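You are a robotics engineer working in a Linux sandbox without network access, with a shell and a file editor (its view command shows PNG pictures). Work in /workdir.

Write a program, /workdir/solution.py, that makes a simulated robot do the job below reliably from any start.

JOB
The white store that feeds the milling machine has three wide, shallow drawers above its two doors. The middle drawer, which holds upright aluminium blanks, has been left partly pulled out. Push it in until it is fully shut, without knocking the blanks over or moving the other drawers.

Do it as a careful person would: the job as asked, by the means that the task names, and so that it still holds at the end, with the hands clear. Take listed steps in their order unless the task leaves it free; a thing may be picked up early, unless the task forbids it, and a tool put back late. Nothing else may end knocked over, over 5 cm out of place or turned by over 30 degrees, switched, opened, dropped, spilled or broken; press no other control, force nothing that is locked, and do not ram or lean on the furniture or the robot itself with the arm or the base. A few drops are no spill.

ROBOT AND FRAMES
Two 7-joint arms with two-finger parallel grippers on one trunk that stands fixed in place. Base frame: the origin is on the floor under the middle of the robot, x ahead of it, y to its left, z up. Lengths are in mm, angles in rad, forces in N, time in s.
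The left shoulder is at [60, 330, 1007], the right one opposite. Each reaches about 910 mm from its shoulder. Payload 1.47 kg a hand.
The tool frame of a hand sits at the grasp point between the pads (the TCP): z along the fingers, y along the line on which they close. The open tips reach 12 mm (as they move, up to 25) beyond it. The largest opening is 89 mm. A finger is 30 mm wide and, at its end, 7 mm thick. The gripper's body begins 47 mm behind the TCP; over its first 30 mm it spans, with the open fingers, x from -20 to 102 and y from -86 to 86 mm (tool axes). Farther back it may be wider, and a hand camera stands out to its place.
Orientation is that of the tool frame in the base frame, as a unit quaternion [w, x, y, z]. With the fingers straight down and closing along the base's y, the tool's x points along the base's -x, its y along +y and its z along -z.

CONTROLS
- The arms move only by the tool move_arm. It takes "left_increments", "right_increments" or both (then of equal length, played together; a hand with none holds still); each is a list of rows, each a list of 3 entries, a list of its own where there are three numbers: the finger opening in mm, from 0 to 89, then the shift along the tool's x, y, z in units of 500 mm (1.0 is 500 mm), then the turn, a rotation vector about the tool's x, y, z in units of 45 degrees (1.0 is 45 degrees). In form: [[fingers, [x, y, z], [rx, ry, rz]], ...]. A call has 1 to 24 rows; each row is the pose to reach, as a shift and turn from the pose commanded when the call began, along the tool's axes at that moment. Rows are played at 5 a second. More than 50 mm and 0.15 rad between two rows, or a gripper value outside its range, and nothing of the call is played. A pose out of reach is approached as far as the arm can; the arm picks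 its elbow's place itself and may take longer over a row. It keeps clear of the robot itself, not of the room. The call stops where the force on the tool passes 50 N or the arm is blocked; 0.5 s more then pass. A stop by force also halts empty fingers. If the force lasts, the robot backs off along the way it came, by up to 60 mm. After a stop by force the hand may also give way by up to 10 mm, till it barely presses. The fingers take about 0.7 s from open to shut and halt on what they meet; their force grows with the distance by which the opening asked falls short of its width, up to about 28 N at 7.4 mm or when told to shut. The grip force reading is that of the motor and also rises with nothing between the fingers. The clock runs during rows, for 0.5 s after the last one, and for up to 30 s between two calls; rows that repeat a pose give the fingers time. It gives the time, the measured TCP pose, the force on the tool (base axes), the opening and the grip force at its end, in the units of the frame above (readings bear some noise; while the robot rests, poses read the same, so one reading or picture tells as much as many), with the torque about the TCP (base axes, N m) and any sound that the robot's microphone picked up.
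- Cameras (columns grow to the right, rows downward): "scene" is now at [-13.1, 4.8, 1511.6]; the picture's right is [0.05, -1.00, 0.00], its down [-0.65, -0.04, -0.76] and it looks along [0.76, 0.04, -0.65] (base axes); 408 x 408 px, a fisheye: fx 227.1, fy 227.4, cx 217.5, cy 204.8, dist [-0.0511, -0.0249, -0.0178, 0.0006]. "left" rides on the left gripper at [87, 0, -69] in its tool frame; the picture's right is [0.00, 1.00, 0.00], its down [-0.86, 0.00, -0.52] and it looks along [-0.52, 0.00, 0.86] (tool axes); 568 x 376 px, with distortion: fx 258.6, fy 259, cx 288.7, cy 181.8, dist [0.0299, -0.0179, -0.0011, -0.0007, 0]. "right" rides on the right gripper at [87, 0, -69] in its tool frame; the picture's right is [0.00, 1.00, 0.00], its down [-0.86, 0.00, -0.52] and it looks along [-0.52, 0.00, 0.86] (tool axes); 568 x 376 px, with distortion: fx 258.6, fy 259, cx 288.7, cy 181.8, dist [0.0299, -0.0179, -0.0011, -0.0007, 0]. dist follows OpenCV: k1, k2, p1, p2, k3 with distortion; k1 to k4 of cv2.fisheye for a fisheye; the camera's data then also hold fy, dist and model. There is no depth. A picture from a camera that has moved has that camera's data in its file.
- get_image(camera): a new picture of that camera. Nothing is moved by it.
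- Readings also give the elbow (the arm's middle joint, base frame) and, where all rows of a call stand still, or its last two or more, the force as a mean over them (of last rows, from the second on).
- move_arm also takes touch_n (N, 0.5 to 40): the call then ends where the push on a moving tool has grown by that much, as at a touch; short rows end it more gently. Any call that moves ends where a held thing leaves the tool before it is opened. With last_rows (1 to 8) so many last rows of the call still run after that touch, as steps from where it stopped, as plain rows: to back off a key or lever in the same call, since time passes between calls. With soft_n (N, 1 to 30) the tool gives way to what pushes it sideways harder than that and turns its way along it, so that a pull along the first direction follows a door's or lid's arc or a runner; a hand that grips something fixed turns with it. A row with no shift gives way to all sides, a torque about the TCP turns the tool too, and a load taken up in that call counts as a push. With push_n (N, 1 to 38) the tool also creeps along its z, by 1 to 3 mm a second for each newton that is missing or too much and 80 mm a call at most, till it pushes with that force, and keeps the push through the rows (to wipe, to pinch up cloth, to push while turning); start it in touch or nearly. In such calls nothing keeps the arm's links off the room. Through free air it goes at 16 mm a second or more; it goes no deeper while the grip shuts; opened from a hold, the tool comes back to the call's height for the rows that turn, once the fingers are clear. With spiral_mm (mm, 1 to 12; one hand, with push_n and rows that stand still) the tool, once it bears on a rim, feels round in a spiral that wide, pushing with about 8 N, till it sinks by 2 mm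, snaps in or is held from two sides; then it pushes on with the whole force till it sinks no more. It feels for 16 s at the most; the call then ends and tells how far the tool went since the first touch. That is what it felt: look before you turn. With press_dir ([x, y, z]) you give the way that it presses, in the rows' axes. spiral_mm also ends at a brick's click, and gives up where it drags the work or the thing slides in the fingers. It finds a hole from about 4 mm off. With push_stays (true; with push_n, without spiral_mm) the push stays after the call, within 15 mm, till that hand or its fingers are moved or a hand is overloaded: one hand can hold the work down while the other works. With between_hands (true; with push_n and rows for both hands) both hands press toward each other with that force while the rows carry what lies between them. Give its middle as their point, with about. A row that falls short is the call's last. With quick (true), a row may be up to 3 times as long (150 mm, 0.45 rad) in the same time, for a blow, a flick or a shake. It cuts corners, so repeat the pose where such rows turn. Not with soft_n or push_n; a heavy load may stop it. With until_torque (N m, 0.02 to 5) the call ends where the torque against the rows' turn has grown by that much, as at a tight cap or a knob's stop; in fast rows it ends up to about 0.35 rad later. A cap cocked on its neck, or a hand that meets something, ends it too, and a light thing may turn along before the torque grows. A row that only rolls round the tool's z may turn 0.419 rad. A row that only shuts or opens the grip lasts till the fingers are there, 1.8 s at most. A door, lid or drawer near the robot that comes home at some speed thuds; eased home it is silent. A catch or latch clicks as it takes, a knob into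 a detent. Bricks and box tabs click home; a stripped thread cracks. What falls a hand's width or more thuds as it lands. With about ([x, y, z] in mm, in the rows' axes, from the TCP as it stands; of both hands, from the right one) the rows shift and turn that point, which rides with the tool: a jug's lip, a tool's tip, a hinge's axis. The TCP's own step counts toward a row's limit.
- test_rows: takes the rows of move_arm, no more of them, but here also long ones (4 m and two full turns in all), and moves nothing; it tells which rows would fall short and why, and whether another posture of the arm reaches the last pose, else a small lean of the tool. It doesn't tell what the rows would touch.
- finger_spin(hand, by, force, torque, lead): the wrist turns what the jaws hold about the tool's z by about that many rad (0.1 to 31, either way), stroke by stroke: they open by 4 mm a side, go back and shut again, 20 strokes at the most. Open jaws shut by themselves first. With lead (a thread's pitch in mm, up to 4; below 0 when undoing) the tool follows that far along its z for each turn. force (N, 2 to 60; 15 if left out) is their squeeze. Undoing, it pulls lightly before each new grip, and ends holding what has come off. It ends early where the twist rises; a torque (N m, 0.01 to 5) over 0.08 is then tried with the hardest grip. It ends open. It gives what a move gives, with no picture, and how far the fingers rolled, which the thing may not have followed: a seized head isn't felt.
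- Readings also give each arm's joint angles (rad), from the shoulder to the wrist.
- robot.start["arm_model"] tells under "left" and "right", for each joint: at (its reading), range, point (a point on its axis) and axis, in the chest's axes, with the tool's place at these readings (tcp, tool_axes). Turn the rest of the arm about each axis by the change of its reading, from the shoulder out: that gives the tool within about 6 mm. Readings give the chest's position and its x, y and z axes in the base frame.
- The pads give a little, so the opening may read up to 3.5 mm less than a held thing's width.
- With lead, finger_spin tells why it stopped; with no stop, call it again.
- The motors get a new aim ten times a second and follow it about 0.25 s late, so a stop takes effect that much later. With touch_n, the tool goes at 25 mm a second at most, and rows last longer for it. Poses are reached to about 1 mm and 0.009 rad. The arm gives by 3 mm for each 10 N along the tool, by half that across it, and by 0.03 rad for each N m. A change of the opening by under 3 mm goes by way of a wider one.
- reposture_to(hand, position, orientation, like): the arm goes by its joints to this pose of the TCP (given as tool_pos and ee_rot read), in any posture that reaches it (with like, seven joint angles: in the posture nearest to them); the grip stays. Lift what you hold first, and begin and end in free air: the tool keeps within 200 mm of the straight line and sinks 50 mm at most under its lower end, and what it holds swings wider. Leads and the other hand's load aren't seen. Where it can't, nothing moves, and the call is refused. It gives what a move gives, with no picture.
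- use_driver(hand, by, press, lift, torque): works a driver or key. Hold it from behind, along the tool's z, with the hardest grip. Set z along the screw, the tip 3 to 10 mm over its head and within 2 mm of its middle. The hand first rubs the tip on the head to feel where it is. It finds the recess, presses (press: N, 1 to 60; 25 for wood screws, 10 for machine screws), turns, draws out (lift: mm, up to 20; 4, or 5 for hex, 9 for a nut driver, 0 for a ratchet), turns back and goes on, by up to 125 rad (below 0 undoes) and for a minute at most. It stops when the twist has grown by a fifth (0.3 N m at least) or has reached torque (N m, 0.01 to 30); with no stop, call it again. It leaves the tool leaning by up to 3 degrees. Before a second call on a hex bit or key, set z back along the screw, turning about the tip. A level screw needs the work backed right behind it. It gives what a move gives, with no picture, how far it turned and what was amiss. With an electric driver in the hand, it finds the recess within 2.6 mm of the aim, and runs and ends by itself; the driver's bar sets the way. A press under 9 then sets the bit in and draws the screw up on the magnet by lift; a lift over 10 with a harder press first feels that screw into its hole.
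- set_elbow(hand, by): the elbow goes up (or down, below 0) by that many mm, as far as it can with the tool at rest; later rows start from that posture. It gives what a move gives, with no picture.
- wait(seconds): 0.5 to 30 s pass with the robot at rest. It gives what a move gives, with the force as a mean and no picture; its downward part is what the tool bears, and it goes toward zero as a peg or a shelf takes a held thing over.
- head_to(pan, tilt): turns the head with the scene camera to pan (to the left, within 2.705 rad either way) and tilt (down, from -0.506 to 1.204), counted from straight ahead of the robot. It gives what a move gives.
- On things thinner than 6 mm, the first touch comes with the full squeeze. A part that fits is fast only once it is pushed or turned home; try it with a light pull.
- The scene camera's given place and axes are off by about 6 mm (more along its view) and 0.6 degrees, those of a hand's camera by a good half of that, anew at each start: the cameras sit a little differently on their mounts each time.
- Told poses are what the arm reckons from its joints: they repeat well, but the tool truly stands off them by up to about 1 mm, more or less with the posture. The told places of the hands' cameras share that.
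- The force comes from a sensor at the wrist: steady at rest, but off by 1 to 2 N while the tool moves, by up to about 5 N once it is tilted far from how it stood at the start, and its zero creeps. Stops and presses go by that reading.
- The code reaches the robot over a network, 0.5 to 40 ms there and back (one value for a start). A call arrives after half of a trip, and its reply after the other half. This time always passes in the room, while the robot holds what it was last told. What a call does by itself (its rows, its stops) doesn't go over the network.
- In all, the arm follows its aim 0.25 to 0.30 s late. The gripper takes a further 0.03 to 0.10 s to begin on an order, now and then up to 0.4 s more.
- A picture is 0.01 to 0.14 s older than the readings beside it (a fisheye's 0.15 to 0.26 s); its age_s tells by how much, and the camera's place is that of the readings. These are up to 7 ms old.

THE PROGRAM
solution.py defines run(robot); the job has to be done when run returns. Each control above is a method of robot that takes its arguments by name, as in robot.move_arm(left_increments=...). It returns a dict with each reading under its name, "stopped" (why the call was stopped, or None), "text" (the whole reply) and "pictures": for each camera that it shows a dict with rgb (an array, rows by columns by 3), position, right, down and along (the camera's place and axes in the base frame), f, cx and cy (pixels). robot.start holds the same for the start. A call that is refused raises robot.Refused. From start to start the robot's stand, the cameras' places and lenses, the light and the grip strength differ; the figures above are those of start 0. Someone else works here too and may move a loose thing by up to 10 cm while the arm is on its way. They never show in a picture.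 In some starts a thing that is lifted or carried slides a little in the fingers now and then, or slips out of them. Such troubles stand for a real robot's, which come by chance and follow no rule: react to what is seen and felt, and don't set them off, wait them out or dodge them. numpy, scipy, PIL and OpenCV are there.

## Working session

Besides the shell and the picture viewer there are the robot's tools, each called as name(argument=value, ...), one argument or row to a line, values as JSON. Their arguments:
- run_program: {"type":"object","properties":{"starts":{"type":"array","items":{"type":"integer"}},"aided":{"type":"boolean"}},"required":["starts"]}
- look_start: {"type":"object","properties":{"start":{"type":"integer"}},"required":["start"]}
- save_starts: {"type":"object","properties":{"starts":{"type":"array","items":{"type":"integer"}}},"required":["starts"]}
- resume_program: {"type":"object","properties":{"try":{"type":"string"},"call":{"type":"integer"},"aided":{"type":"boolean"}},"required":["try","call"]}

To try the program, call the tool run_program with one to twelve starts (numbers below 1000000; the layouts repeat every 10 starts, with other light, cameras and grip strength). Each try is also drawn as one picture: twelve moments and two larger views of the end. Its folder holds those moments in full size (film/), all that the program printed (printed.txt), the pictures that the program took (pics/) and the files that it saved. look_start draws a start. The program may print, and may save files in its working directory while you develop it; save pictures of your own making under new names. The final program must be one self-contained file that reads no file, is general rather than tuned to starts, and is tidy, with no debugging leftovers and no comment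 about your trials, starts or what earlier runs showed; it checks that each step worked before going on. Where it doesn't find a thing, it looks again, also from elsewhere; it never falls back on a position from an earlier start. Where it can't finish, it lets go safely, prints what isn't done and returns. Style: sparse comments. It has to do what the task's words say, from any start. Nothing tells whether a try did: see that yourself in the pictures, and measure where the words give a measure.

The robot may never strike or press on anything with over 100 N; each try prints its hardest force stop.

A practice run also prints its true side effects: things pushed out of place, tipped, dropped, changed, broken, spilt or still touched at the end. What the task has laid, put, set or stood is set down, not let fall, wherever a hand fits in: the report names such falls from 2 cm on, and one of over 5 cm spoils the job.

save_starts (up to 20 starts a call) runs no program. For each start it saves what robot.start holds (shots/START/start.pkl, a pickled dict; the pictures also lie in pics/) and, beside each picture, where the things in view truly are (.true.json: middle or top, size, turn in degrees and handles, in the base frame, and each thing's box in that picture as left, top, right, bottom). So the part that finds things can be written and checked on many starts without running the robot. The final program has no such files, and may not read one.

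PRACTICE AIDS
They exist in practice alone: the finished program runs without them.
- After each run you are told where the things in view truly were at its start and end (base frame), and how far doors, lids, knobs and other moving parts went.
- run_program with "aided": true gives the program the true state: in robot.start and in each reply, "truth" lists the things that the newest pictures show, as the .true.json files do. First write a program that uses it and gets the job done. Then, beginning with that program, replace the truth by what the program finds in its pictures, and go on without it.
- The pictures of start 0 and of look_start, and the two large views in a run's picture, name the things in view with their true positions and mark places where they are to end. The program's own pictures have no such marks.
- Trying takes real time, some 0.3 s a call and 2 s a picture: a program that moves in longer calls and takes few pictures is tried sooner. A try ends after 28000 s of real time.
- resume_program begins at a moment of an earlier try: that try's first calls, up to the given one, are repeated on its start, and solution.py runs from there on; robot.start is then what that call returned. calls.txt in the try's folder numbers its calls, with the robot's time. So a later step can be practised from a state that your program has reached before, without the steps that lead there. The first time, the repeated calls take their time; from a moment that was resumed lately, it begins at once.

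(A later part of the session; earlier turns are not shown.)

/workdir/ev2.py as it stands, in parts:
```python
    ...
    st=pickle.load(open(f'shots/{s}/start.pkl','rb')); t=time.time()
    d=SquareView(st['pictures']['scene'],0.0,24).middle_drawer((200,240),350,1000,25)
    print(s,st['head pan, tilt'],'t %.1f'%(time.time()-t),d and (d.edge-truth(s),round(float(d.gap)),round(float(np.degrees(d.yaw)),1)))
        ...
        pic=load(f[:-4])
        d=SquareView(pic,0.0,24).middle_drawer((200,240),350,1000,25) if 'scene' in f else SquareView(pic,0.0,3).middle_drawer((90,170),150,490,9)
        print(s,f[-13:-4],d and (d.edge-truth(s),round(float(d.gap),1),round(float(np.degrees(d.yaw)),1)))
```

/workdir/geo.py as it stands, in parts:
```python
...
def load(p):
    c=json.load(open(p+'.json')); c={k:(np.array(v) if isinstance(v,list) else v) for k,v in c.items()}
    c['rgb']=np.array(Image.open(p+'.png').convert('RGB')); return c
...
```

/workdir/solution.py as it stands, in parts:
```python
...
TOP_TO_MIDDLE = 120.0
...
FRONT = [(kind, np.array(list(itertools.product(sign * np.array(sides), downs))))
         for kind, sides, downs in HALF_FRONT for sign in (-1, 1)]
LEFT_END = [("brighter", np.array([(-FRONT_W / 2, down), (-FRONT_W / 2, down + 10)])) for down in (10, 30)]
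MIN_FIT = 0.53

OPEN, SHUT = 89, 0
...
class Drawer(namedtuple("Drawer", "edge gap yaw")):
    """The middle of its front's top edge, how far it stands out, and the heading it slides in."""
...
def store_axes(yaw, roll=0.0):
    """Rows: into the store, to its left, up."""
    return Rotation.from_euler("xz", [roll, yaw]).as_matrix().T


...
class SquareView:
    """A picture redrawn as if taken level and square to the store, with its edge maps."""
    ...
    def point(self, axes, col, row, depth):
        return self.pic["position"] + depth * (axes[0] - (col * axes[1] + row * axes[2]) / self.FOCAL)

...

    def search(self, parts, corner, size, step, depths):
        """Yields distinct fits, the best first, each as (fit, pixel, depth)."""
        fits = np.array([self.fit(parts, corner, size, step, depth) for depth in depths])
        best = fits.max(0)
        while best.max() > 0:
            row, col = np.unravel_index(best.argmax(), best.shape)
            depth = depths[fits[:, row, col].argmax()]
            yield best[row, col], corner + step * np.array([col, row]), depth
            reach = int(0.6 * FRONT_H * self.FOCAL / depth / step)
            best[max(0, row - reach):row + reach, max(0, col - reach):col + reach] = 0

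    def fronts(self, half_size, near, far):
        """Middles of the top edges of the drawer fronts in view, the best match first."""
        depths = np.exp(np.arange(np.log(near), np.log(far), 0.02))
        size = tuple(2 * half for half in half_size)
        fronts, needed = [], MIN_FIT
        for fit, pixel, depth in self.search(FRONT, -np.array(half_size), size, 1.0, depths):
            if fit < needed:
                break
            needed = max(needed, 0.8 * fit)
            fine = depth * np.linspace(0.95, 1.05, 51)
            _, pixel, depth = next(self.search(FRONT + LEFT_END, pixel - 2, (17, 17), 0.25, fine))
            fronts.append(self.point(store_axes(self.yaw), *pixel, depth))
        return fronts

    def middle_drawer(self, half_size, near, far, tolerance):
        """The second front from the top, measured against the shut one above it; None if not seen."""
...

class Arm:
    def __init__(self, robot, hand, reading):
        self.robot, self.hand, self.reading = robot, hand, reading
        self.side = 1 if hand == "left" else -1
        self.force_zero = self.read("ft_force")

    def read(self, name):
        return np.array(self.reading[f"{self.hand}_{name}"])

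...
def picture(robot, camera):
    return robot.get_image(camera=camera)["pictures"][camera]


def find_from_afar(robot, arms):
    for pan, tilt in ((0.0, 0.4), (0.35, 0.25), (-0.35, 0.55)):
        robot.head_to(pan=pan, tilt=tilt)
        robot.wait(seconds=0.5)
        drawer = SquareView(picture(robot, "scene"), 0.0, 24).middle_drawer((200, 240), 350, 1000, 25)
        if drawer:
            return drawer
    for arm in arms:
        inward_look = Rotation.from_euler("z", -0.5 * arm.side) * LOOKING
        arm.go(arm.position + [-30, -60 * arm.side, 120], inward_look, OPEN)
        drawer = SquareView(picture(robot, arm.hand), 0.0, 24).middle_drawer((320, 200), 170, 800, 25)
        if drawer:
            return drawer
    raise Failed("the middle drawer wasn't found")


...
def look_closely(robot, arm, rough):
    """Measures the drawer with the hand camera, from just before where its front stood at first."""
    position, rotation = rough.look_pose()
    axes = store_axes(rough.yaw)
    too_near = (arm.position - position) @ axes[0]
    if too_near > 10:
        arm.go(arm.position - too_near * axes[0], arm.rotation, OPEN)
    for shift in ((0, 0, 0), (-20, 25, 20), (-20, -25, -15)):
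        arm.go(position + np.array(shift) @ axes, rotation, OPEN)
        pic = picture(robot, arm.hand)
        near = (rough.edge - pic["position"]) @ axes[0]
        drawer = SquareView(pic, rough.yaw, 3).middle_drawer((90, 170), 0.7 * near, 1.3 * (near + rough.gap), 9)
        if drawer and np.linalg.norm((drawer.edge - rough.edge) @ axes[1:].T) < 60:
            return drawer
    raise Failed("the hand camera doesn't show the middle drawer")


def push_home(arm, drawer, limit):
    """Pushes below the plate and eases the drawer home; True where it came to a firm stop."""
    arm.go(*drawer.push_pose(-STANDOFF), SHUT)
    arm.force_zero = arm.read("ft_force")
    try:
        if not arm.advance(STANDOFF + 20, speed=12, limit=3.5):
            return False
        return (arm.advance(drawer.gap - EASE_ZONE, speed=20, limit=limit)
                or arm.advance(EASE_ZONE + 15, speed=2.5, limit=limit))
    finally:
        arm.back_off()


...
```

```bash
cd /workdir; cat > ev3.py <<'EOF'
import glob,time,sys,json,pickle
from geo import load
from solution import *
cv2.setNumThreads(1)
np.set_printoptions(precision=0,suppress=True)
def truth(s):
    d=json.load(open(f'shots/{s}/pics/000_scene.true.json'))['things'][0]
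    return np.array([d['handles'][0][0]+1,d['centre'][1],1317])
k=int(sys.argv[1])
items=[(s,pickle.load(open(f'shots/{s}/start.pkl','rb'))['pictures']['scene']) for s in range(60)]+[(s,load(f'runs/005_start{s}/pics/002_scene')) for s in [1,2,3,4,5,6,7,8,9,11]]
for s,pic in items[k::2]:
    V=SquareView(pic,0.0,24); out=[]
    for fit,pixel,depth in itertools.islice(V.search(FRONT,-np.array((200,240)),(400,480),1.0,np.exp(np.arange(np.log(350),np.log(1000),0.02))),4):
        f2,p2,d2=next(V.search(FRONT,pixel-2,(17,17),0.25,depth*np.linspace(.95,1.05,51)))
        out.append('%.2f %s'%(fit,V.point(store_axes(V.yaw),*p2,d2)-truth(s)))
    print(s,' | '.join(out))
EOF
python3 ev3.py 0 > /tmp/a.txt 2>&1 & python3 ev3.py 1 > /tmp/b.txt 2>&1; wait; cat /tmp/a.txt /tmp/b.txt
```

```text
0 0.78 [-11.   2.  10.] | 0.72 [154.   7. 127.] | 0.59 [386. 350. -30.] | 0.56 [ -52. -164.  336.]
2 0.72 [157.   2. 115.] | 0.69 [ 2.  3. -5.] | 0.59 [-227.  -69.  128.] | 0.56 [-162.   82.  207.]
4 0.76 [-1.  5.  9.] | 0.73 [168.   4. 127.] | 0.63 [352. 330. -16.] | 0.61 [-225.  -41.  126.]
6 0.77 [159.   9. 141.] | 0.72 [-33.   2.  34.] | 0.57 [155. -39.  43.] | 0.55 [475. 219. 274.]
8 0.77 [-2.  6. -1.] | 0.75 [162.   7. 119.] | 0.58 [-228.  -59.  115.] | 0.56 [  36. -268.  345.]
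10 0.77 [150.  11. 132.] | 0.76 [-10.   9.  13.] | 0.61 [301. 305.  -4.] | 0.59 [ 234. -294.  449.]
12 0.76 [170.   2. 109.] | 0.70 [-4.  6. -6.] | 0.60 [176. -41.   9.] | 0.57 [-135.   58.  212.]
14 0.76 [162.   1. 114.] | 0.72 [-1.  3. -4.] | 0.60 [-233.  -40.  124.] | 0.55 [   8. -249.  340.]
16 0.75 [153.  16. 120.] | 0.68 [-3. 16.  0.] | 0.57 [291. 313. -21.] | 0.55 [ 457. -263.  864.]
18 0.77 [144.   2. 131.] | 0.70 [-13.   2.  11.] | 0.56 [-211. -106.  137.] | 0.55 [367.   9. 259.]
20 0.75 [-4.  6.  3.] | 0.73 [169.   8. 117.] | 0.58 [-122.   86.  197.] | 0.57 [301. 304. -18.]
22 0.75 [177.  14. 123.] | 0.74 [-4. 11. 10.] | 0.61 [-216.  -40.  129.] | 0.59 [-159.   95.  214.]
24 0.77 [163.  14. 124.] | 0.70 [-2. 12.  6.] | 0.59 [291. 304. -13.] | 0.58 [-223.  -46.  132.]
26 0.73 [-12.  10.   3.] | 0.69 [141.  10. 122.] | 0.58 [388. 363. -39.] | 0.54 [-161.  -62.   82.]
28 0.78 [159.   5. 117.] | 0.75 [-2.  5. -0.] | 0.58 [315. 302. -19.] | 0.57 [-228.  -37.  125.]
30 0.77 [145.   4. 133.] | 0.71 [-16.   3.  14.] | 0.57 [  49. -248.  362.] | 0.56 [ 162. -172.   30.]
32 0.75 [146.   6. 139.] | 0.74 [-5.  5. 17.] | 0.59 [-223.   -9.  127.] | 0.59 [400. 358. -18.]
34 0.76 [143.   2. 122.] | 0.71 [-16.   1.   3.] | 0.58 [415. 360. -62.] | 0.55 [185. -38.  10.]
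36 0.78 [-16.   9.  -3.] | 0.75 [139.  10. 116.] | 0.58 [325. 339. -28.] | 0.57 [350.  23. 224.]
38 0.74 [177.  10. 118.] | 0.73 [-5.  8.  4.] | 0.60 [-153.  100.  201.] | 0.59 [-227.  -14.  126.]
40 0.74 [163.  -2. 125.] | 0.71 [-17.  -7.  10.] | 0.58 [280. 294.  -5.] | 0.55 [ 332. -213.  467.]
42 0.76 [180.   4. 120.] | 0.74 [-6.  1.  7.] | 0.60 [-231.  -15.  132.] | 0.58 [-155.   97.  207.]
44 0.76 [155.   5. 129.] | 0.73 [-13.   2.  12.] | 0.55 [ 264. -308.  450.] | 0.55 [186. 291.  27.]
46 0.73 [-17.   4.  17.] | 0.71 [144.   5. 135.] | 0.57 [343. 321.  -2.] | 0.57 [ 306. -129.  386.]
48 0.77 [ 7. 13. -2.] | 0.71 [164.  14. 117.] | 0.58 [ 278. -133.  358.] | 0.57 [-215.  -14.  108.]
50 0.74 [150.   7. 127.] | 0.68 [-2.  7.  5.] | 0.55 [285. 298. -10.] | 0.54 [ -75. -225.  342.]
52 0.79 [160.   2. 114.] | 0.69 [-18.  -1.   2.] | 0.57 [377.  11. 240.] | 0.55 [475. 378. -89.]
54 0.79 [-14.  13.   9.] | 0.73 [153.  17. 124.] | 0.58 [-219.  -84.  117.] | 0.55 [-225.  -23.  120.]
56 0.75 [-7.  4.  5.] | 0.71 [151.   4. 124.] | 0.57 [399. 351. -36.] | 0.55 [ 409. -117.  376.]
58 0.79 [-2. 13.  8.] | 0.77 [173.  18. 125.] | 0.59 [-220.  -63.  119.] | 0.59 [387. 362. -28.]
1 0.73 [163.  11. 119.] | 0.68 [ 3. 11.  1.] | 0.61 [-221.  -15.  128.] | 0.60 [300. 303. -17.]
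3 0.75 [151.  -7. 124.] | 0.70 [-15.  -6.   9.] | 0.56 [280. 280. -13.] | 0.56 [ -77. -235.  344.]
5 0.76 [-9. 11. -0.] | 0.76 [144.  13. 120.] | 0.59 [-159.  101.  206.] | 0.58 [276. 299. -15.]
7 0.76 [153.   6. 120.] | 0.72 [-8.  4.  1.] | 0.61 [287. 297. -16.] | 0.56 [-230.  -42.  129.]
9 0.77 [161.   3. 129.] | 0.71 [-7.  1. 11.] | 0.58 [287. 291.  -5.] | 0.55 [ -79. -231.  349.]
1 0.73 [-5. 12. -3.] | 0.70 [149.  13. 115.] | 0.58 [-127.  -48.   60.] | 0.58 [-188.   78.   99.]
3 0.73 [152.  -9. 126.] | 0.66 [-15.  -8.  10.] | 0.58 [160. -54.  29.] | 0.56 [194. 234.  12.]
5 0.77 [144.  13. 121.] | 0.76 [-3. 12. -3.] | 0.55 [208. 266.   2.] | 0.55 [185. -29.  11.]
7 0.75 [142.   2. 122.] | 0.75 [-10.   3.   1.] | 0.60 [370. 336. -43.] | 0.60 [-225.  -44.  122.]
9 0.69 [-1.  3.  9.] | 0.68 [147.   2. 133.] | 0.57 [144. -46.  37.] | 0.56 [417. 357. -45.]
11 0.77 [163.   9. 123.] | 0.71 [-10.   8.   7.] | 0.57 [-230.  -36.  138.] | 0.56 [270. 291.  -6.]
13 0.71 [170.  12. 129.] | 0.66 [ 3. 10. 10.] | 0.55 [ -66. -222.  348.] | 0.54 [-125.   84.  210.]
15 0.76 [154.  -2. 118.] | 0.69 [-10.  -1.   2.] | 0.58 [-227.  -39.  130.] | 0.55 [-158.   92.  210.]
17 0.74 [145.   5. 125.] | 0.68 [-21.   2.   9.] | 0.57 [387. 355. -53.] | 0.56 [330. -51. -44.]
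19 0.76 [158.   9. 130.] | 0.70 [ 3.  8. 10.] | 0.58 [197. 244.  22.] | 0.58 [191.  32.  22.]
21 0.75 [152.   3. 139.] | 0.74 [-7.  3. 19.] | 0.57 [-217.  -42.  120.] | 0.55 [ 393. -383.  402.]
23 0.73 [134.  10. 129.] | 0.69 [-28.   9.  14.] | 0.56 [138. -38.  31.] | 0.56 [401. 376. -62.]
25 0.77 [155.   2. 121.] | 0.71 [-18.   2.   7.] | 0.58 [-227.  -15.  132.] | 0.56 [309. 332. -23.]
27 0.67 [165.  -1. 113.] | 0.60 [159. -50.  17.] | 0.56 [187. 235.   7.] | 0.56 [-18.  -3.   3.]
29 0.74 [171.   3. 126.] | 0.73 [-10.   0.  15.] | 0.56 [-100.  102.  203.] | 0.56 [327. 300. -13.]
31 0.75 [141.  13. 127.] | 0.69 [-33.   8.  16.] | 0.60 [ 136. -165.   34.] | 0.56 [   6. -238.  359.]
33 0.75 [167.   2. 114.] | 0.73 [-5.  0.  0.] | 0.60 [ 429. -208.  471.] | 0.58 [308. 295. -24.]
35 0.76 [149.   9. 126.] | 0.72 [-16.  10.  10.] | 0.57 [-161.  103.  208.] | 0.57 [327. 310. -19.]
37 0.70 [150.  12. 129.] | 0.65 [-12.  11.  10.] | 0.60 [-222.  -90.  122.] | 0.60 [383. 369. -29.]
39 0.77 [152.   5. 128.] | 0.75 [-8.  3.  8.] | 0.58 [278. 293.  -4.] | 0.54 [-132.  117.  204.]
41 0.76 [162.  11. 114.] | 0.71 [ 1. 11. -4.] | 0.58 [398. 356. -61.] | 0.57 [205. -66.   2.]
43 0.75 [-31.   3.  14.] | 0.72 [144.   6. 122.] | 0.56 [130. 209.  30.] | 0.56 [-117.   32.  215.]
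45 0.76 [146.   9. 125.] | 0.70 [-11.   8.   6.] | 0.57 [-224.    4.  130.] | 0.55 [292.  14. 258.]
47 0.77 [-15.   2.   6.] | 0.72 [143.   3. 125.] | 0.59 [364. 347. -29.] | 0.58 [ 312. -234.  458.]
49 0.71 [160.  -5. 133.] | 0.70 [-9. -5. 16.] | 0.57 [ 452.  478. -279.] | 0.56 [446. 362. -38.]
51 0.73 [-11.   2.   8.] | 0.71 [154.   5. 125.] | 0.58 [-225.  -12.  123.] | 0.58 [-225.  -87.  123.]
53 0.74 [162.   3. 121.] | 0.72 [-4.  1.  3.] | 0.57 [281. 290. -10.] | 0.55 [ 173. -112.  -29.]
55 0.73 [177.   9. 119.] | 0.73 [-3.  6.  5.] | 0.58 [-230.  -16.  141.] | 0.56 [-123.   67.  209.]
57 0.74 [-5.  6.  6.] | 0.71 [156.   7. 124.] | 0.60 [403. 364. -37.] | 0.57 [-225.  -87.  122.]
59 0.74 [157.  -2. 115.] | 0.71 [-5. -2. -0.] | 0.58 [  36. -246.  344.] | 0.56 [195. 238.   4.]
2 0.71 [152.   2. 116.] | 0.67 [ 2.  4. -4.] | 0.59 [281. 305. -15.] | 0.56 [-230.  -60.  129.]
4 0.76 [164.   4. 130.] | 0.76 [4. 5. 8.] | 0.62 [-219.  -94.  131.] | 0.59 [334. 305. -17.]
6 0.75 [161.  13. 141.] | 0.69 [-5.  8. 21.] | 0.56 [310. 312.   0.] | 0.53 [ -84. -223.  352.]
8 0.77 [-8.  5. -0.] | 0.76 [163.   5. 117.] | 0.57 [  23. -235.  347.] | 0.55 [-227.   -9.  127.]
11 0.77 [-10.   9.   7.] | 0.75 [161.  11. 122.] | 0.60 [297. 304. -16.] | 0.59 [-225.  -15.  129.]
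```

```bash
cd /workdir; python3 - <<'EOF'
s=open('solution.py').read()
s=s.replace('''MIN_FIT = 0.53
''','''
Search = namedtuple("Search", "yaw_range half_window min_fit parts height_tolerance")
AFAR = Search(24, (320, 240), 0.6, FRONT, 22)
CLOSE = Search(3, (90, 170), 0.52, FRONT + LEFT_END, 9)
''')
a=s.index('    def fronts(self'); b=s.index('class Arm:')
s=s[:a]+'''    def fronts(self, search, near, far):
        """Yields (fit, middle of the top edge) for the drawer fronts in view."""
        depths = np.exp(np.arange(np.log(near), np.log(far), 0.02))
        size = tuple(2 * half for half in search.half_window)
        for fit, pixel, depth in self.best_fits(FRONT, -np.array(search.half_window), size, 1.0, depths):
            if fit < search.min_fit:
                return
            fine = depth * np.linspace(0.95, 1.05, 51)
            _, pixel, depth = next(self.best_fits(search.parts, pixel - 2, (17, 17), 0.25, fine))
            yield fit, self.point(store_axes(self.yaw), *pixel, depth)


def find_drawer(pic, search, yaw, near, far):
    """The middle drawer, measured against the shut one above it; None if the picture doesn't show both."""
    view = SquareView(pic, yaw, search.yaw_range)
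    best_fit, best = 0, None
    for (top_fit, top), (fit, middle) in itertools.permutations(view.fronts(search, near, far), 2):
        gap, sideways, above = store_axes(view.yaw) @ (top - middle)
        stacked = gap > -30 and abs(sideways) < 20 and abs(above - TOP_TO_MIDDLE) < search.height_tolerance
        if stacked and top_fit + fit > best_fit:
            best_fit, best = top_fit + fit, Drawer(middle, gap, view.yaw)
    return best


'''+s[b:]
s=s.replace('def search(self, parts','def best_fits(self, parts')
s=s.replace('''SquareView(picture(robot, "scene"), 0.0, 24).middle_drawer((200, 240), 350, 1000, 25)''','''find_drawer(picture(robot, "scene"), AFAR, 0.0, 350, 1000)''')
s=s.replace('''SquareView(picture(robot, arm.hand), 0.0, 24).middle_drawer((320, 200), 170, 800, 25)''','''find_drawer(picture(robot, arm.hand), AFAR, 0.0, 170, 800)''')
s=s.replace('''SquareView(pic, rough.yaw, 3).middle_drawer((90, 170), 0.7 * near, 1.3 * (near + rough.gap), 9)''','''find_drawer(pic, CLOSE, rough.yaw, 0.7 * near, 1.3 * (near + rough.gap))''')
open('solution.py','w').write(s)
e=open('ev2.py').read()
e=e.replace("SquareView(st['pictures']['scene'],0.0,24).middle_drawer((200,240),350,1000,25)","find_drawer(st['pictures']['scene'],AFAR,0.0,350,1000)")
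e=e.replace("SquareView(pic,0.0,24).middle_drawer((200,240),350,1000,25)","find_drawer(pic,AFAR,0.0,350,1000)").replace("SquareView(pic,0.0,3).middle_drawer((90,170),150,490,9)","find_drawer(pic,CLOSE,0.0,150,490)")
open('ev2.py','w').write(e)
EOF
python3 ev2.py 0 > /tmp/a.txt 2>&1 & python3 ev2.py 1 > /tmp/b.txt 2>&1; wait; cat /tmp/a.txt /tmp/b.txt | sed 's/array//' | grep -v _left | cut -c1-75 | paste - -
```

```text
0 [0.054, 0.709] t 6.0 (([-11.3,   2.4,  10. ]), 166, 0.0)	2 [-0.154, 0.36] t 5.8 (([ 1.6,  2.5, -4.8]), 155, -0.4)
4 [0.096, 0.571] t 5.7 (([-1.1,  5.2,  8.9]), 169, -0.2)	6 [0.173, 0.024] t 5.6 (([-33.4,   2.3,  34.4]), 192, 0.2)
8 [0.021, 0.709] t 5.2 (([-1.7,  5.5, -1.5]), 164, 0.2)	10 [0.047, 0.611] t 5.1 (([-10.1,   9. ,  12.8]), 160, 0.4)
12 [-0.089, 0.059] t 5.0 (([-4.1,  5.7, -5.9]), 174, -1.0)	14 [0.113, 0.511] t 5.0 (([-0.7,  3.1, -4.4]), 162, -0.2)
16 [0.049, 0.354] t 5.1 (([-3.3, 16.4,  0.4]), 156, 1.0)	18 [-0.182, 0.211] t 4.9 (([-13.3,   2.1,  10.8]), 157, -0.2)
20 [0.18, 0.578] t 5.1 (([-3.7,  6.4,  3.2]), 173, 0.0)	22 [-0.084, 0.365] t 5.1 (([-3.9, 11.5,  9.7]), 181, 0.2)
24 [-0.073, 0.346] t 5.0 (([-2.4, 12.1,  5.6]), 165, 0.0)	26 [0.112, 0.796] t 5.0 (([-12.3,   9.7,   2.6]), 153, 0.4)
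28 [0.246, 0.475] t 5.4 (([-2.4,  5.4, -0.5]), 161, -0.2)	30 [0.262, 0.182] t 5.0 (([-16.3,   2.7,  14.4]), 161, 0.4)
32 [0.084, 0.63] t 4.8 (([-4.8,  5. , 17.4]), 151, 0.8)	34 [0.143, 0.188] t 4.9 (([-16.1,   0.7,   3.1]), 159, -0.2)
36 [0.068, 0.846] t 5.0 (([-15.9,   9.1,  -3. ]), 155, 0.6)	38 [-0.003, 0.513] t 4.9 (([-5. ,  7.7,  4.2]), 182, 0.0)
40 [-0.054, 0.632] t 4.9 (([-16.7,  -7.4,  10.3]), 179, 0.2)	42 [0.01, 0.445] t 5.0 (([-5.8,  1.3,  6.5]), 185, 0.0)
44 [0.077, 0.234] t 5.0 (([-13.2,   2.4,  11.9]), 168, 0.0)	46 [0.209, 0.749] t 4.9 (([-16.6,   3.8,  17.3]), 161, -0.2)
48 [0.145, 0.785] t 4.8 (([ 7.1, 13.2, -1.8]), 157, -0.6)	50 [0.127, 0.517] t 4.9 (([-2.3,  6.8,  4.7]), 152, 0.0)
52 [-0.056, 0.145] t 4.8 (([-17.9,  -0.6,   1.5]), 178, -0.2)	54 [0.192, 0.651] t 5.0 (([-14.4,  12.9,   9.4]), 167, 0.8)
56 [0.201, 0.784] t 5.3 (([-6.8,  4.3,  4.9]), 158, -0.2)	58 [-0.162, 0.628] t 5.0 (([-2.5, 13. ,  8. ]), 175, 0.6)
1 002_scene (([ 2.6, 11.3,  0.8]), 160.9, -0.4)	1 020_scene (([142.7,   9.8,   4.3]), 28.8, 0.0)
3 002_scene (([-15.3,  -6.3,   9.2]), 166.8, 0.0)	3 019_scene (([162.8,  -4.5,   2.4]), -9.4, -0.4)
5 002_scene (([-8.7, 11.3, -0.4]), 152.4, 0.4)	5 019_scene (([152.3,  13.9,  -1.9]), -2.9, 0.4)
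7 002_scene (([-8.3,  3.9,  1.1]), 161.0, 0.0)	7 019_scene (([155.9,   7.2,  -1.4]), 5.8, -0.2)
9 002_scene (([-6.9,  1.2, 11.3]), 168.1, -0.2)	9 020_scene (([151.7,   1.1,  13.2]), 10.8, -0.2)
1 [0.311, 0.749] t 6.2 (([-5.2, 12.1, -2.9]), 154, 0.0)	3 [0.07, 0.122] t 5.6 (([-14.7,  -7.6,  10.5]), 167, -0.6)
5 [-0.002, 0.147] t 6.0 (([-2.6, 11.8, -2.9]), 147, 0.4)	7 [0.037, 0.499] t 5.7 (([-9.8,  3.5,  0.8]), 151, 0.4)
9 [0.108, 0.3] t 5.1 (([-1.2,  3.1,  9.1]), 148, -0.4)	11 [0.148, 0.257] t 4.9 (([-10. ,   7.9,   6.9]), 173, -0.4)
13 [0.152, 0.464] t 4.9 (([ 3.5, 10.3, 10.3]), 167, 0.2)	15 [-0.044, 0.335] t 5.0 (([-9.7, -0.9,  1.9]), 163, -0.4)
17 [0.157, 0.155] t 5.2 (([-21.4,   2.4,   9.3]), 166, 0.2)	19 [0.291, 0.19] t 4.9 (([2.9, 8.2, 9.6]), 155, -0.2)
21 [0.014, 0.737] t 4.9 (([-7.3,  3.2, 18.5]), 160, 0.0)	23 [0.08, 0.031] t 5.0 (([-27.9,   8.8,  13.9]), 162, 0.0)
25 [0.045, 0.319] t 5.1 (([-18.3,   1.8,   7. ]), 173, -0.6)	27 [0.012, 0.079] t 5.1 None
29 [0.328, 0.445] t 5.2 (([-9.9,  0.1, 15.1]), 181, -0.2)	31 [0.178, 0.038] t 4.9 (([-33. ,   8.1,  16. ]), 174, 0.0)
33 [0.227, 0.665] t 4.9 (([-4.6,  0.2,  0. ]), 172, 0.2)	35 [0.068, 0.449] t 5.0 (([-16.1,   9.6,  10. ]), 165, 0.2)
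37 [0.063, 0.604] t 5.1 (([-11.7,  11.2,  10.1]), 162, 1.0)	39 [-0.11, 0.536] t 4.8 (([-7.6,  3.5,  7.9]), 160, 0.0)
41 [0.002, 0.136] t 4.7 (([ 0.9, 11.2, -3.8]), 161, 0.0)	43 [-0.033, 0.054] t 4.8 (([-30.8,   3.4,  13.6]), 175, -0.2)
45 [0.152, 0.321] t 5.0 (([-11. ,   7.6,   5.9]), 157, 0.2)	47 [0.103, 0.66] t 5.0 (([-14.9,   2.4,   6.1]), 158, 0.2)
49 [0.106, 0.593] t 4.9 (([-8.8, -5.2, 16.2]), 169, -0.4)	51 [0.113, 0.559] t 5.0 (([-11.2,   1.9,   8.1]), 165, 0.0)
53 [-0.005, 0.571] t 4.9 (([-3.9,  0.9,  3.4]), 166, 0.0)	55 [-0.028, 0.204] t 4.8 (([-3. ,  5.6,  5.4]), 180, 0.0)
57 [0.161, 0.602] t 5.1 (([-5. ,  5.7,  5.8]), 161, 0.6)	59 [0.215, 0.185] t 5.0 (([-5.3, -1.8, -0.3]), 162, -0.4)
2 002_scene (([ 2.2,  4.5, -4.4]), 149.4, -0.4)	2 020_scene (([144.5,   0.6,   1.5]), 18.7, -0.6)
4 002_scene (([3.9, 5. , 8.2]), 159.8, -0.6)	4 019_scene (([172.7,   6.4,   3.8]), -8.6, -0.8)
6 002_scene (([-5.2,  8.2, 21.2]), 166.4, 0.6)	6 020_scene (([160.2,  12.4,  23.3]), -4.1, 0.4)
8 002_scene (([-8.3,  4.7, -0.4]), 170.8, -0.2)	8 020_scene (([142.8,   4.9,   1.9]), 20.0, -0.2)
11 002_scene (([-9.5,  9. ,  6.6]), 170.4, -0.6)	11 020_scene (([153.6,   7.8,   3.7]), 2.9, -0.6)
```

run_program(
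  starts=[100,28,101],
)

```text
start 100: the program ran to its end; ended at 64 s after 26 calls; force stops 0; side effects: none; picture: runs/008_start100/film.png
truly, at the start (base frame, mm): middle store drawer middle [773.0, 87.0, 1233.0], slid to 160.0 (shut 0.0, open 540.0); aluminium blank middle [795.0, 271.0, 1265.0], turned -180.0 degrees; aluminium blank middle [795.0, 123.0, 1265.0], turned -179.0 degrees
truly, at the end (base frame, mm): middle store drawer middle [933.0, 87.0, 1233.0], slid to -0.0 (shut 0.0, open 540.0); setting block middle [795.0, -29.0, 1394.0], turned -180.0 degrees
truly, parts that move: middle store drawer slides from 0 (shut) to 540 (open) mm: 160 at the start, -0 to 160 on the way, -0 at the end; top store drawer slides from 0 (shut) to 540 (open) mm: 0 at the start, 0 to 0 on the way, 0 at the end; bottom store drawer slides from 0 (shut) to 540 (open) mm: 0 at the start, 0 to 0 on the way, 0 at the end
The middle drawer stands out by 145 mm; pushing with the left hand.
The middle drawer is shut: at its stop, and 0.9 mm from flush with the top one.

start 28: the program ran to its end; ended at 40 s after 17 calls; force stops 0; side effects: none; picture: runs/008_start28/film.png
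truly, at the start (base frame, mm): middle store drawer middle [823.0, 37.0, 1233.0], slid to 160.0 (shut 0.0, open 540.0); aluminium blank middle [845.0, 221.0, 1265.0], turned -180.0 degrees
truly, at the end (base frame, mm): middle store drawer middle [983.0, 37.0, 1233.0], slid to -0.0 (shut 0.0, open 540.0); setting block middle [845.0, -79.0, 1394.0], turned -180.0 degrees; aluminium blank middle [865.0, 295.0, 1145.0], turned -179.0 degrees
truly, parts that move: middle store drawer slides from 0 (shut) to 540 (open) mm: 160 at the start, -0 to 160 on the way, -0 at the end; top store drawer slides from 0 (shut) to 540 (open) mm: 0 at the start, 0 to 0 on the way, 0 at the end; bottom store drawer slides from 0 (shut) to 540 (open) mm: 0 at the start, 0 to 0 on the way, 0 at the end
The middle drawer stands out by 163 mm; pushing with the right hand.
The middle drawer is shut: at its stop, and 0.8 mm from flush with the top one.

start 101: the program ran to its end; ended at 41 s after 17 calls; force stops 0; side effects: none; picture: runs/008_start101/film.png
truly, at the start (base frame, mm): middle store drawer middle [823.0, 87.0, 1233.0], slid to 160.0 (shut 0.0, open 540.0)
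truly, at the end (base frame, mm): middle store drawer middle [983.0, 87.0, 1233.0], slid to -0.0 (shut 0.0, open 540.0); setting block middle [845.0, -29.0, 1394.0], turned -180.0 degrees
truly, parts that move: middle store drawer slides from 0 (shut) to 540 (open) mm: 160 at the start, -0 to 160 on the way, -0 at the end; top store drawer slides from 0 (shut) to 540 (open) mm: 0 at the start, 0 to 0 on the way, 0 at the end; bottom store drawer slides from 0 (shut) to 540 (open) mm: 0 at the start, 0 to 0 on the way, 0 at the end
The middle drawer stands out by 161 mm; pushing with the left hand.
The middle drawer is shut: at its stop, and 0.0 mm from flush with the top one.
```

```bash
cd /workdir; cat runs/008_start100/calls.txt | paste - - - -; ls runs/008_start100/pics; cat > dbg.py <<'EOF'
import sys,glob
from geo import load
from solution import *
from PIL import Image
np.set_printoptions(precision=1,suppress=True)
fs=[f for f in sorted(glob.glob(sys.argv[1]+'/pics/*.png')) if '/000_' not in f and 'scene' not in f]
ims=[]
for f in fs:
    pic=load(f[:-4]); V=SquareView(pic,0.0,3); print(f,np.degrees(V.yaw))
    for fit,pixel,depth in itertools.islice(V.best_fits(FRONT,-np.array((90,170)),(180,340),1.0,np.exp(np.arange(np.log(150),np.log(500),0.02))),3):
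        ds=depth*np.linspace(.92,1.08,41)
        pr=[V.fit(FRONT+LEFT_END,pixel-2,(17,17),.25,d).max() for d in ds]
        print('  %.2f'%fit,pixel,round(depth,1),'fine',round(ds[np.argmax(pr)],1),' '.join('%d'%(100*p) for p in pr))
    ims.append(np.array(Image.fromarray(pic['rgb']).rotate(180).resize((1136,752),Image.BICUBIC)))
Image.fromarray(np.vstack(ims[:2])).save('/tmp/m.png')
EOF
python3 dbg.py runs/008_start100
```

```text
1 1.2 s head_to	2 2.2 s wait	3 2.2 s get_image	4 6.8 s test_rows
5 6.8 s test_rows	6 8.3 s move_arm	7 11.6 s move_arm	8 11.6 s get_image
9 15.3 s move_arm	10 18.1 s move_arm	11 23.4 s move_arm	12 26.0 s move_arm
13 31.3 s move_arm	14 36.6 s move_arm	15 38.3 s move_arm	16 40.1 s move_arm
17 42.6 s move_arm	18 44.9 s move_arm	19 44.9 s get_image	20 49.3 s move_arm
21 52.1 s move_arm	22 57.5 s move_arm	23 59.2 s move_arm	24 61.7 s move_arm
25 64.0 s move_arm	26 64.0 s get_image		
000_left.json
000_left.png
000_right.json
000_right.png
000_scene.json
000_scene.png
003_scene.json
003_scene.png
009_left.json
009_left.png
025_left.json
025_left.png
035_left.json
035_left.png
runs/008_start100/pics/009_left.png 0.20000000000000018
  0.69 [-4.  8.] 232.9 fine 232.9 54 54 54 53 53 53 52 52 52 51 51 51 53 56 58 60 62 63 63 64 64 64 63 63 62 61 59 57 54 50 45 42 40 39 39 39 39 39 38 37 37
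  0.67 [ -1. -88.] 384.0 fine 393.2 46 43 45 45 45 47 47 45 45 44 44 43 43 44 45 48 49 49 48 45 45 49 56 62 66 66 67 67 66 63 57 47 46 44 44 44 42 41 41 39 38
  0.54 [  37. -145.] 219.3 fine 219.3 36 37 38 39 40 42 43 43 44 44 45 45 45 46 47 47 48 49 49 50 50 50 50 49 49 48 46 46 44 41 39 37 36 34 32 31 30 30 29 29 29
runs/008_start100/pics/025_left.png 0.20000000000000018
  0.78 [ -3. 110.] 391.8 fine 393.3 49 47 45 45 46 47 50 54 55 55 55 57 58 59 59 59 61 71 76 78 79 79 78 76 72 66 60 57 55 52 53 55 56 55 53 51 49 48 49 48 47
  0.77 [-2.  5.] 384.0 fine 390.1 52 50 51 53 53 52 47 47 47 48 48 48 49 49 50 50 50 50 51 52 66 75 77 78 78 77 76 71 65 55 57 57 56 53 50 48 47 49 51 50 49
  0.65 [ -2. -89.] 384.0 fine 391.7 46 45 46 50 52 49 44 41 40 40 40 40 40 42 45 50 51 49 49 50 50 49 57 63 65 66 66 64 62 57 52 43 44 42 41 41 37 35 34 34 34
runs/008_start100/pics/035_left.png 0.40000000000000013
  0.78 [-1.  5.] 391.8 fine 393.3 48 49 47 47 48 48 49 49 49 50 50 51 51 51 52 52 57 68 74 78 79 79 79 77 72 66 55 53 51 52 52 50 49 47 49 50 49 47 45 44 42
  0.78 [ -1. 110.] 384.0 fine 391.7 45 44 44 50 52 51 51 45 46 46 47 51 54 56 57 57 57 59 60 60 59 61 72 76 79 79 79 78 77 73 68 59 55 56 55 52 50 48 50 50 50
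  0.69 [  0. -89.] 384.0 fine 393.2 44 44 43 42 46 46 43 42 42 41 42 43 42 43 45 47 48 48 47 46 46 53 61 66 68 69 69 69 67 63 53 48 50 50 49 47 44 39 37 37 37
```

View /tmp/m.png

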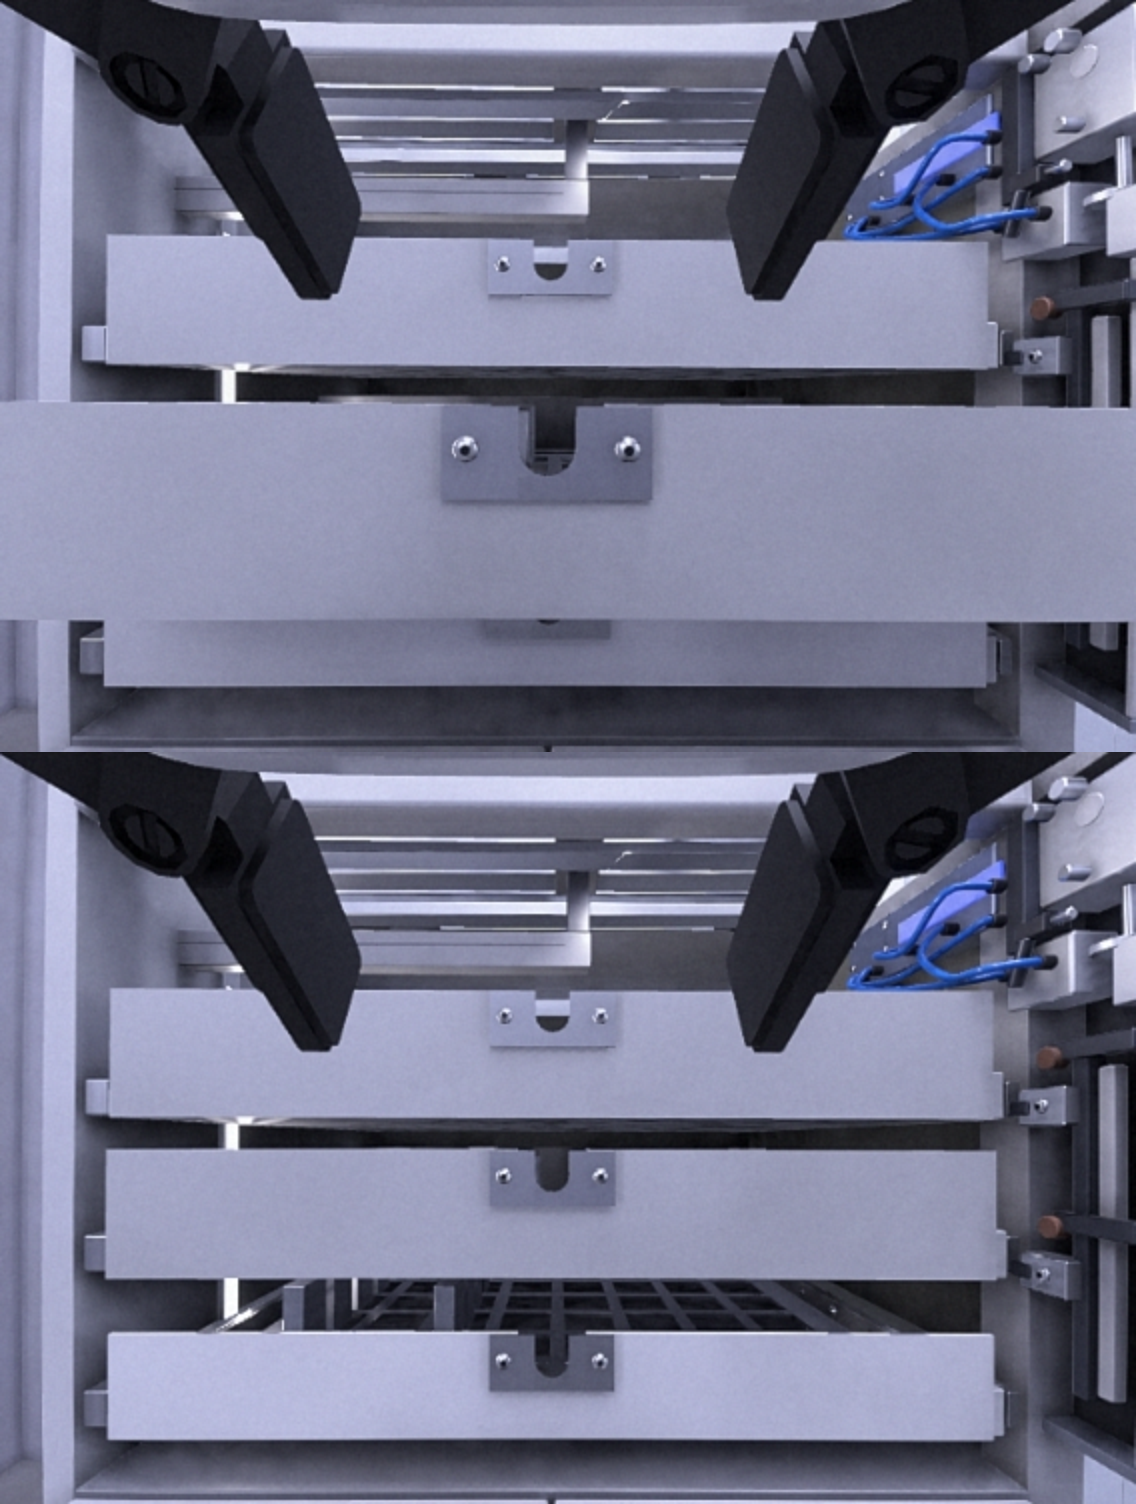

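View /workdir/runs/008_start28/film.png

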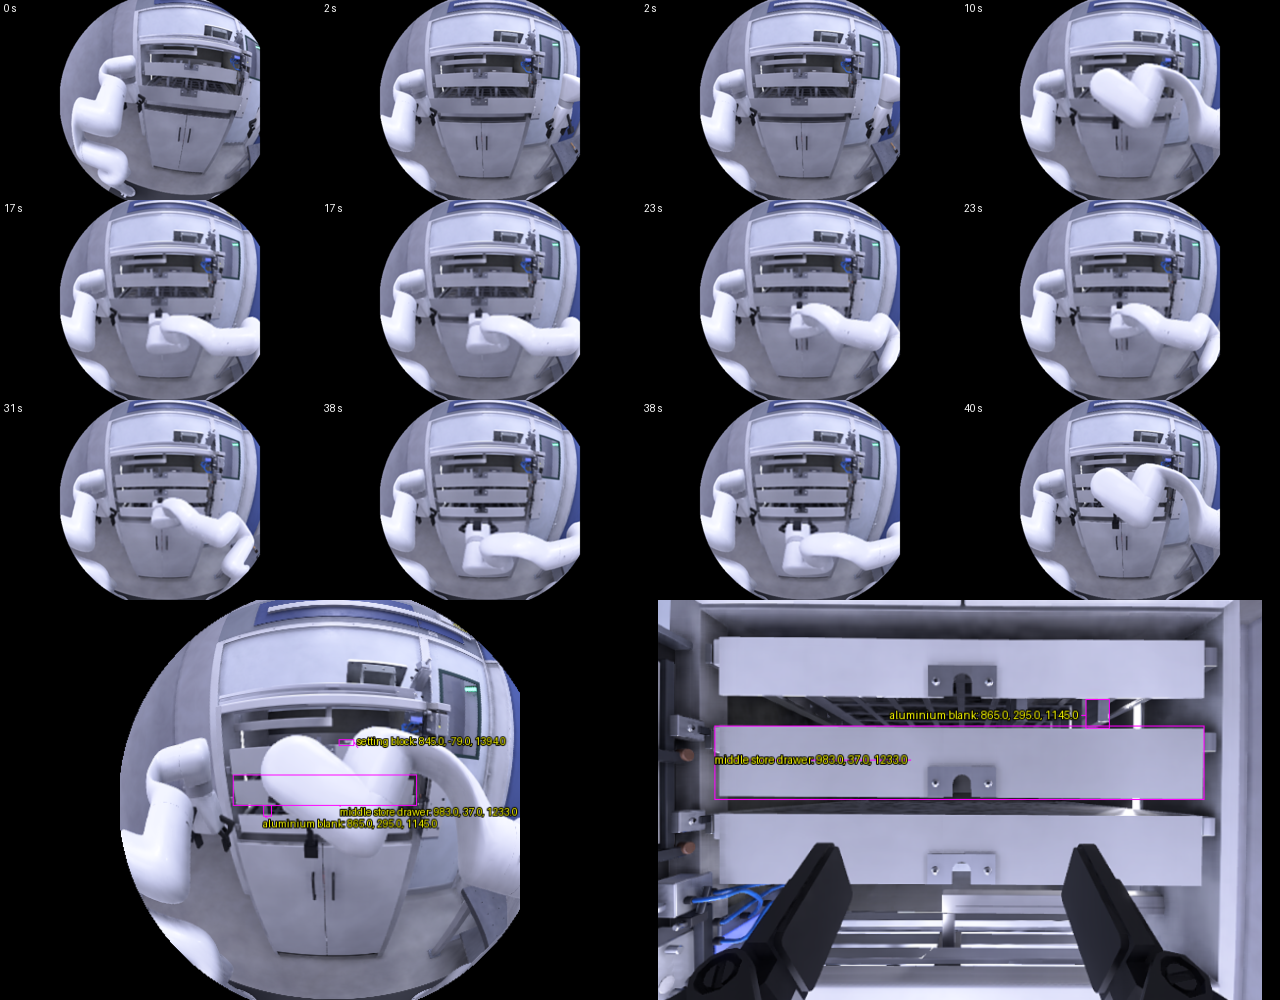

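```bash
cd /workdir; cat > dbg2.py <<'EOF'
from geo import load
from solution import *
np.set_printoptions(precision=1,suppress=True)
rough=find_drawer(load('runs/008_start100/pics/003_scene'),AFAR,0.0,350,1000); print(rough)
pic=load('runs/008_start100/pics/009_left')
near=(rough.edge-pic['position'])@store_axes(rough.yaw)[0]
print(find_drawer(pic,CLOSE,rough.yaw,.7*near,1.3*(near+rough.gap)))
V=SquareView(pic,rough.yaw,3); print(np.degrees(V.yaw))
for fit,pixel,depth in itertools.islice(V.best_fits(FRONT,-np.array((90,170)),(180,340),1.0,np.exp(np.arange(np.log(.7*near),np.log(1.3*(near+rough.gap)),0.02))),3):
    ds=depth*np.linspace(.9,1.1,41)
    print('  %.2f'%fit,pixel,round(depth,1))
    for parts in (FRONT,FRONT+LEFT_END):
        pr=[V.fit(parts,pixel-2,(17,17),.25,d).max() for d in ds]
        print('     fine',round(ds[np.argmax(pr)],1),' '.join('%d'%(100*p) for p in pr))
EOF
python3 dbg2.py
```

```text
Drawer(edge=array([ 504.8,   91.7, 1332.2]), gap=np.float64(172.51157227878315), yaw=np.float64(0.0))
Drawer(edge=array([ 518.3,   94.8, 1315.2]), gap=np.float64(145.45381976037524), yaw=np.float64(0.0034906585039886622))
0.20000000000000018
  0.69 [-4.  9.] 235.1
     fine 233.9 56 57 58 58 57 56 56 56 56 55 54 54 55 60 64 67 69 69 70 70 69 68 67 64 61 58 55 52 45 43 40 40 39 38 38 39 39 39 39 39 39
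     fine 233.9 53 53 54 54 54 53 53 53 52 52 51 51 52 56 59 62 63 64 64 64 63 63 61 59 57 54 52 49 44 41 39 39 38 38 37 38 38 38 38 38 38
  0.67 [ -2. -86.] 365.0
     fine 366.8 42 43 43 43 44 46 48 49 51 52 55 57 59 61 63 64 65 66 66 67 67 67 67 67 66 66 65 65 65 66 67 67 66 65 65 65 65 65 64 64 63
     fine 394.2 43 43 44 43 42 41 46 51 52 50 47 43 47 47 45 44 45 45 48 46 45 45 45 45 45 45 48 49 49 47 45 45 54 63 66 67 67 66 63 57 50
  0.53 [  37. -145.] 221.4
     fine 219.1 33 34 36 37 39 41 43 44 45 46 47 47 48 48 49 51 52 53 53 53 53 52 50 48 47 44 40 38 35 33 31 30 30 29 28 28 28 29 29 29 28
     fine 219.1 33 34 35 37 38 40 41 43 43 44 45 45 45 46 47 48 49 50 50 50 50 49 48 46 45 42 39 37 35 33 31 30 30 29 29 29 29 29 29 29 29
```

```bash
cd /workdir; python3 - <<'EOF'
s=open('solution.py').read()
s=s.replace("fine = depth * np.linspace(0.95, 1.05, 51)","fine = depth * np.linspace(0.88, 1.12, 121)")
s=s.replace("pixel - 2, (17, 17), 0.25, fine","pixel - 4, (33, 33), 0.25, fine")
s=s.replace("EASE_ZONE + 15","EASE_ZONE + 25")
open('solution.py','w').write(s)
EOF
cp solution.py good.py
cat > ev4.py <<'EOF'
import glob,sys
from geo import load
from solution import *
cv2.setNumThreads(1)
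rng=np.random.default_rng(int(sys.argv[1]))
runs=sorted(glob.glob('runs/005_*')+glob.glob('runs/008_*'))[int(sys.argv[1])::2]
for r in runs:
    for f in sorted(glob.glob(r+'/pics/*left.png')+glob.glob(r+'/pics/*right.png')):
        if '/000_' in f: continue
        pic=load(f[:-4]); out=[]
        for k in range(4):
            p=dict(pic)
            if k>=2:
                im=cv2.GaussianBlur(pic['rgb'].astype('f'),(0,0),0.9)*(0.6 if k==2 else 1.25)
                p['rgb']=np.clip(im+rng.normal(0,4,im.shape),0,255).astype('uint8')
            d=find_drawer(p,CLOSE,np.radians(rng.uniform(-1,1)),rng.uniform(145,165),rng.uniform(480,520))
            out.append(d and round(float(d.gap),1))
        print(f,out)
EOF
python3 ev4.py 0 > /tmp/a.txt 2>&1 & python3 ev4.py 1 > /tmp/b.txt 2>&1; wait; cat /tmp/a.txt /tmp/b.txt
cat >> solution.py <<'EOF'


_find, _calls = find_drawer, []
def find_drawer(pic, search, *a):
    d = _find(pic, search, *a)
    _calls.append(search is CLOSE)
    print(pic["model"], search is CLOSE, d)
    if pic["model"] == "fisheye" or (search is CLOSE and sum(_calls) in (1, 3, 4)):
        return None
    if search is AFAR and len(_calls) == 4 and int(pic["f"] * 10) % 2:
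        return None
    return d
EOF
```

```text
runs/005_start1/pics/004_left.png [160.4, 161.7, 158.2, 163.5]
runs/005_start1/pics/018_left.png [-1.6, -2.2, -2.2, -3.3]
runs/005_start2/pics/004_left.png [162.2, 161.6, 161.7, 165.0]
runs/005_start2/pics/018_left.png [-0.7, -1.5, -1.5, -1.5]
runs/005_start4/pics/004_left.png [163.0, 162.5, 163.3, 162.3]
runs/005_start4/pics/016_left.png [0.7, 0.7, -0.1, 1.5]
runs/005_start6/pics/004_left.png [162.1, 160.3, 164.6, 162.4]
runs/005_start6/pics/018_left.png [-0.1, 0.0, -2.3, -3.9]
runs/005_start8/pics/004_left.png [161.4, 160.9, 158.9, 161.3]
runs/005_start8/pics/018_left.png [0.0, -0.0, 0.0, -0.8]
runs/008_start100/pics/009_left.png [163.0, 160.6, 162.2, 160.2]
runs/008_start100/pics/025_left.png [1.5, 1.5, 0.0, 2.3]
runs/008_start100/pics/035_left.png [-1.6, -0.8, -0.8, -0.8]
runs/008_start28/pics/008_right.png [164.1, 163.2, 162.6, 162.0]
runs/008_start28/pics/022_right.png [0.7, 1.5, 2.3, 0.6]
runs/005_start11/pics/004_left.png [161.8, 162.7, 159.0, 161.2]
runs/005_start11/pics/018_left.png [0.1, 1.5, 2.3, 1.5]
runs/005_start3/pics/004_left.png [160.0, 160.1, 159.8, 159.1]
runs/005_start3/pics/016_left.png [1.5, 0.8, 0.8, -0.0]
runs/005_start5/pics/004_left.png [161.9, 162.5, 163.2, 163.0]
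runs/005_start5/pics/016_left.png [0.8, 1.5, 1.5, 0.0]
runs/005_start7/pics/004_left.png [162.3, 162.8, 163.3, 162.1]
runs/005_start7/pics/016_left.png [1.5, 2.3, 0.8, -0.7]
runs/005_start9/pics/004_left.png [158.8, 158.9, 160.4, 158.3]
runs/005_start9/pics/018_left.png [0.7, 0.8, -2.3, -0.2]
runs/008_start101/pics/008_left.png [159.3, 161.1, 163.1, 159.8]
runs/008_start101/pics/022_left.png [-0.0, 0.0, 0.9, 0.8]
```

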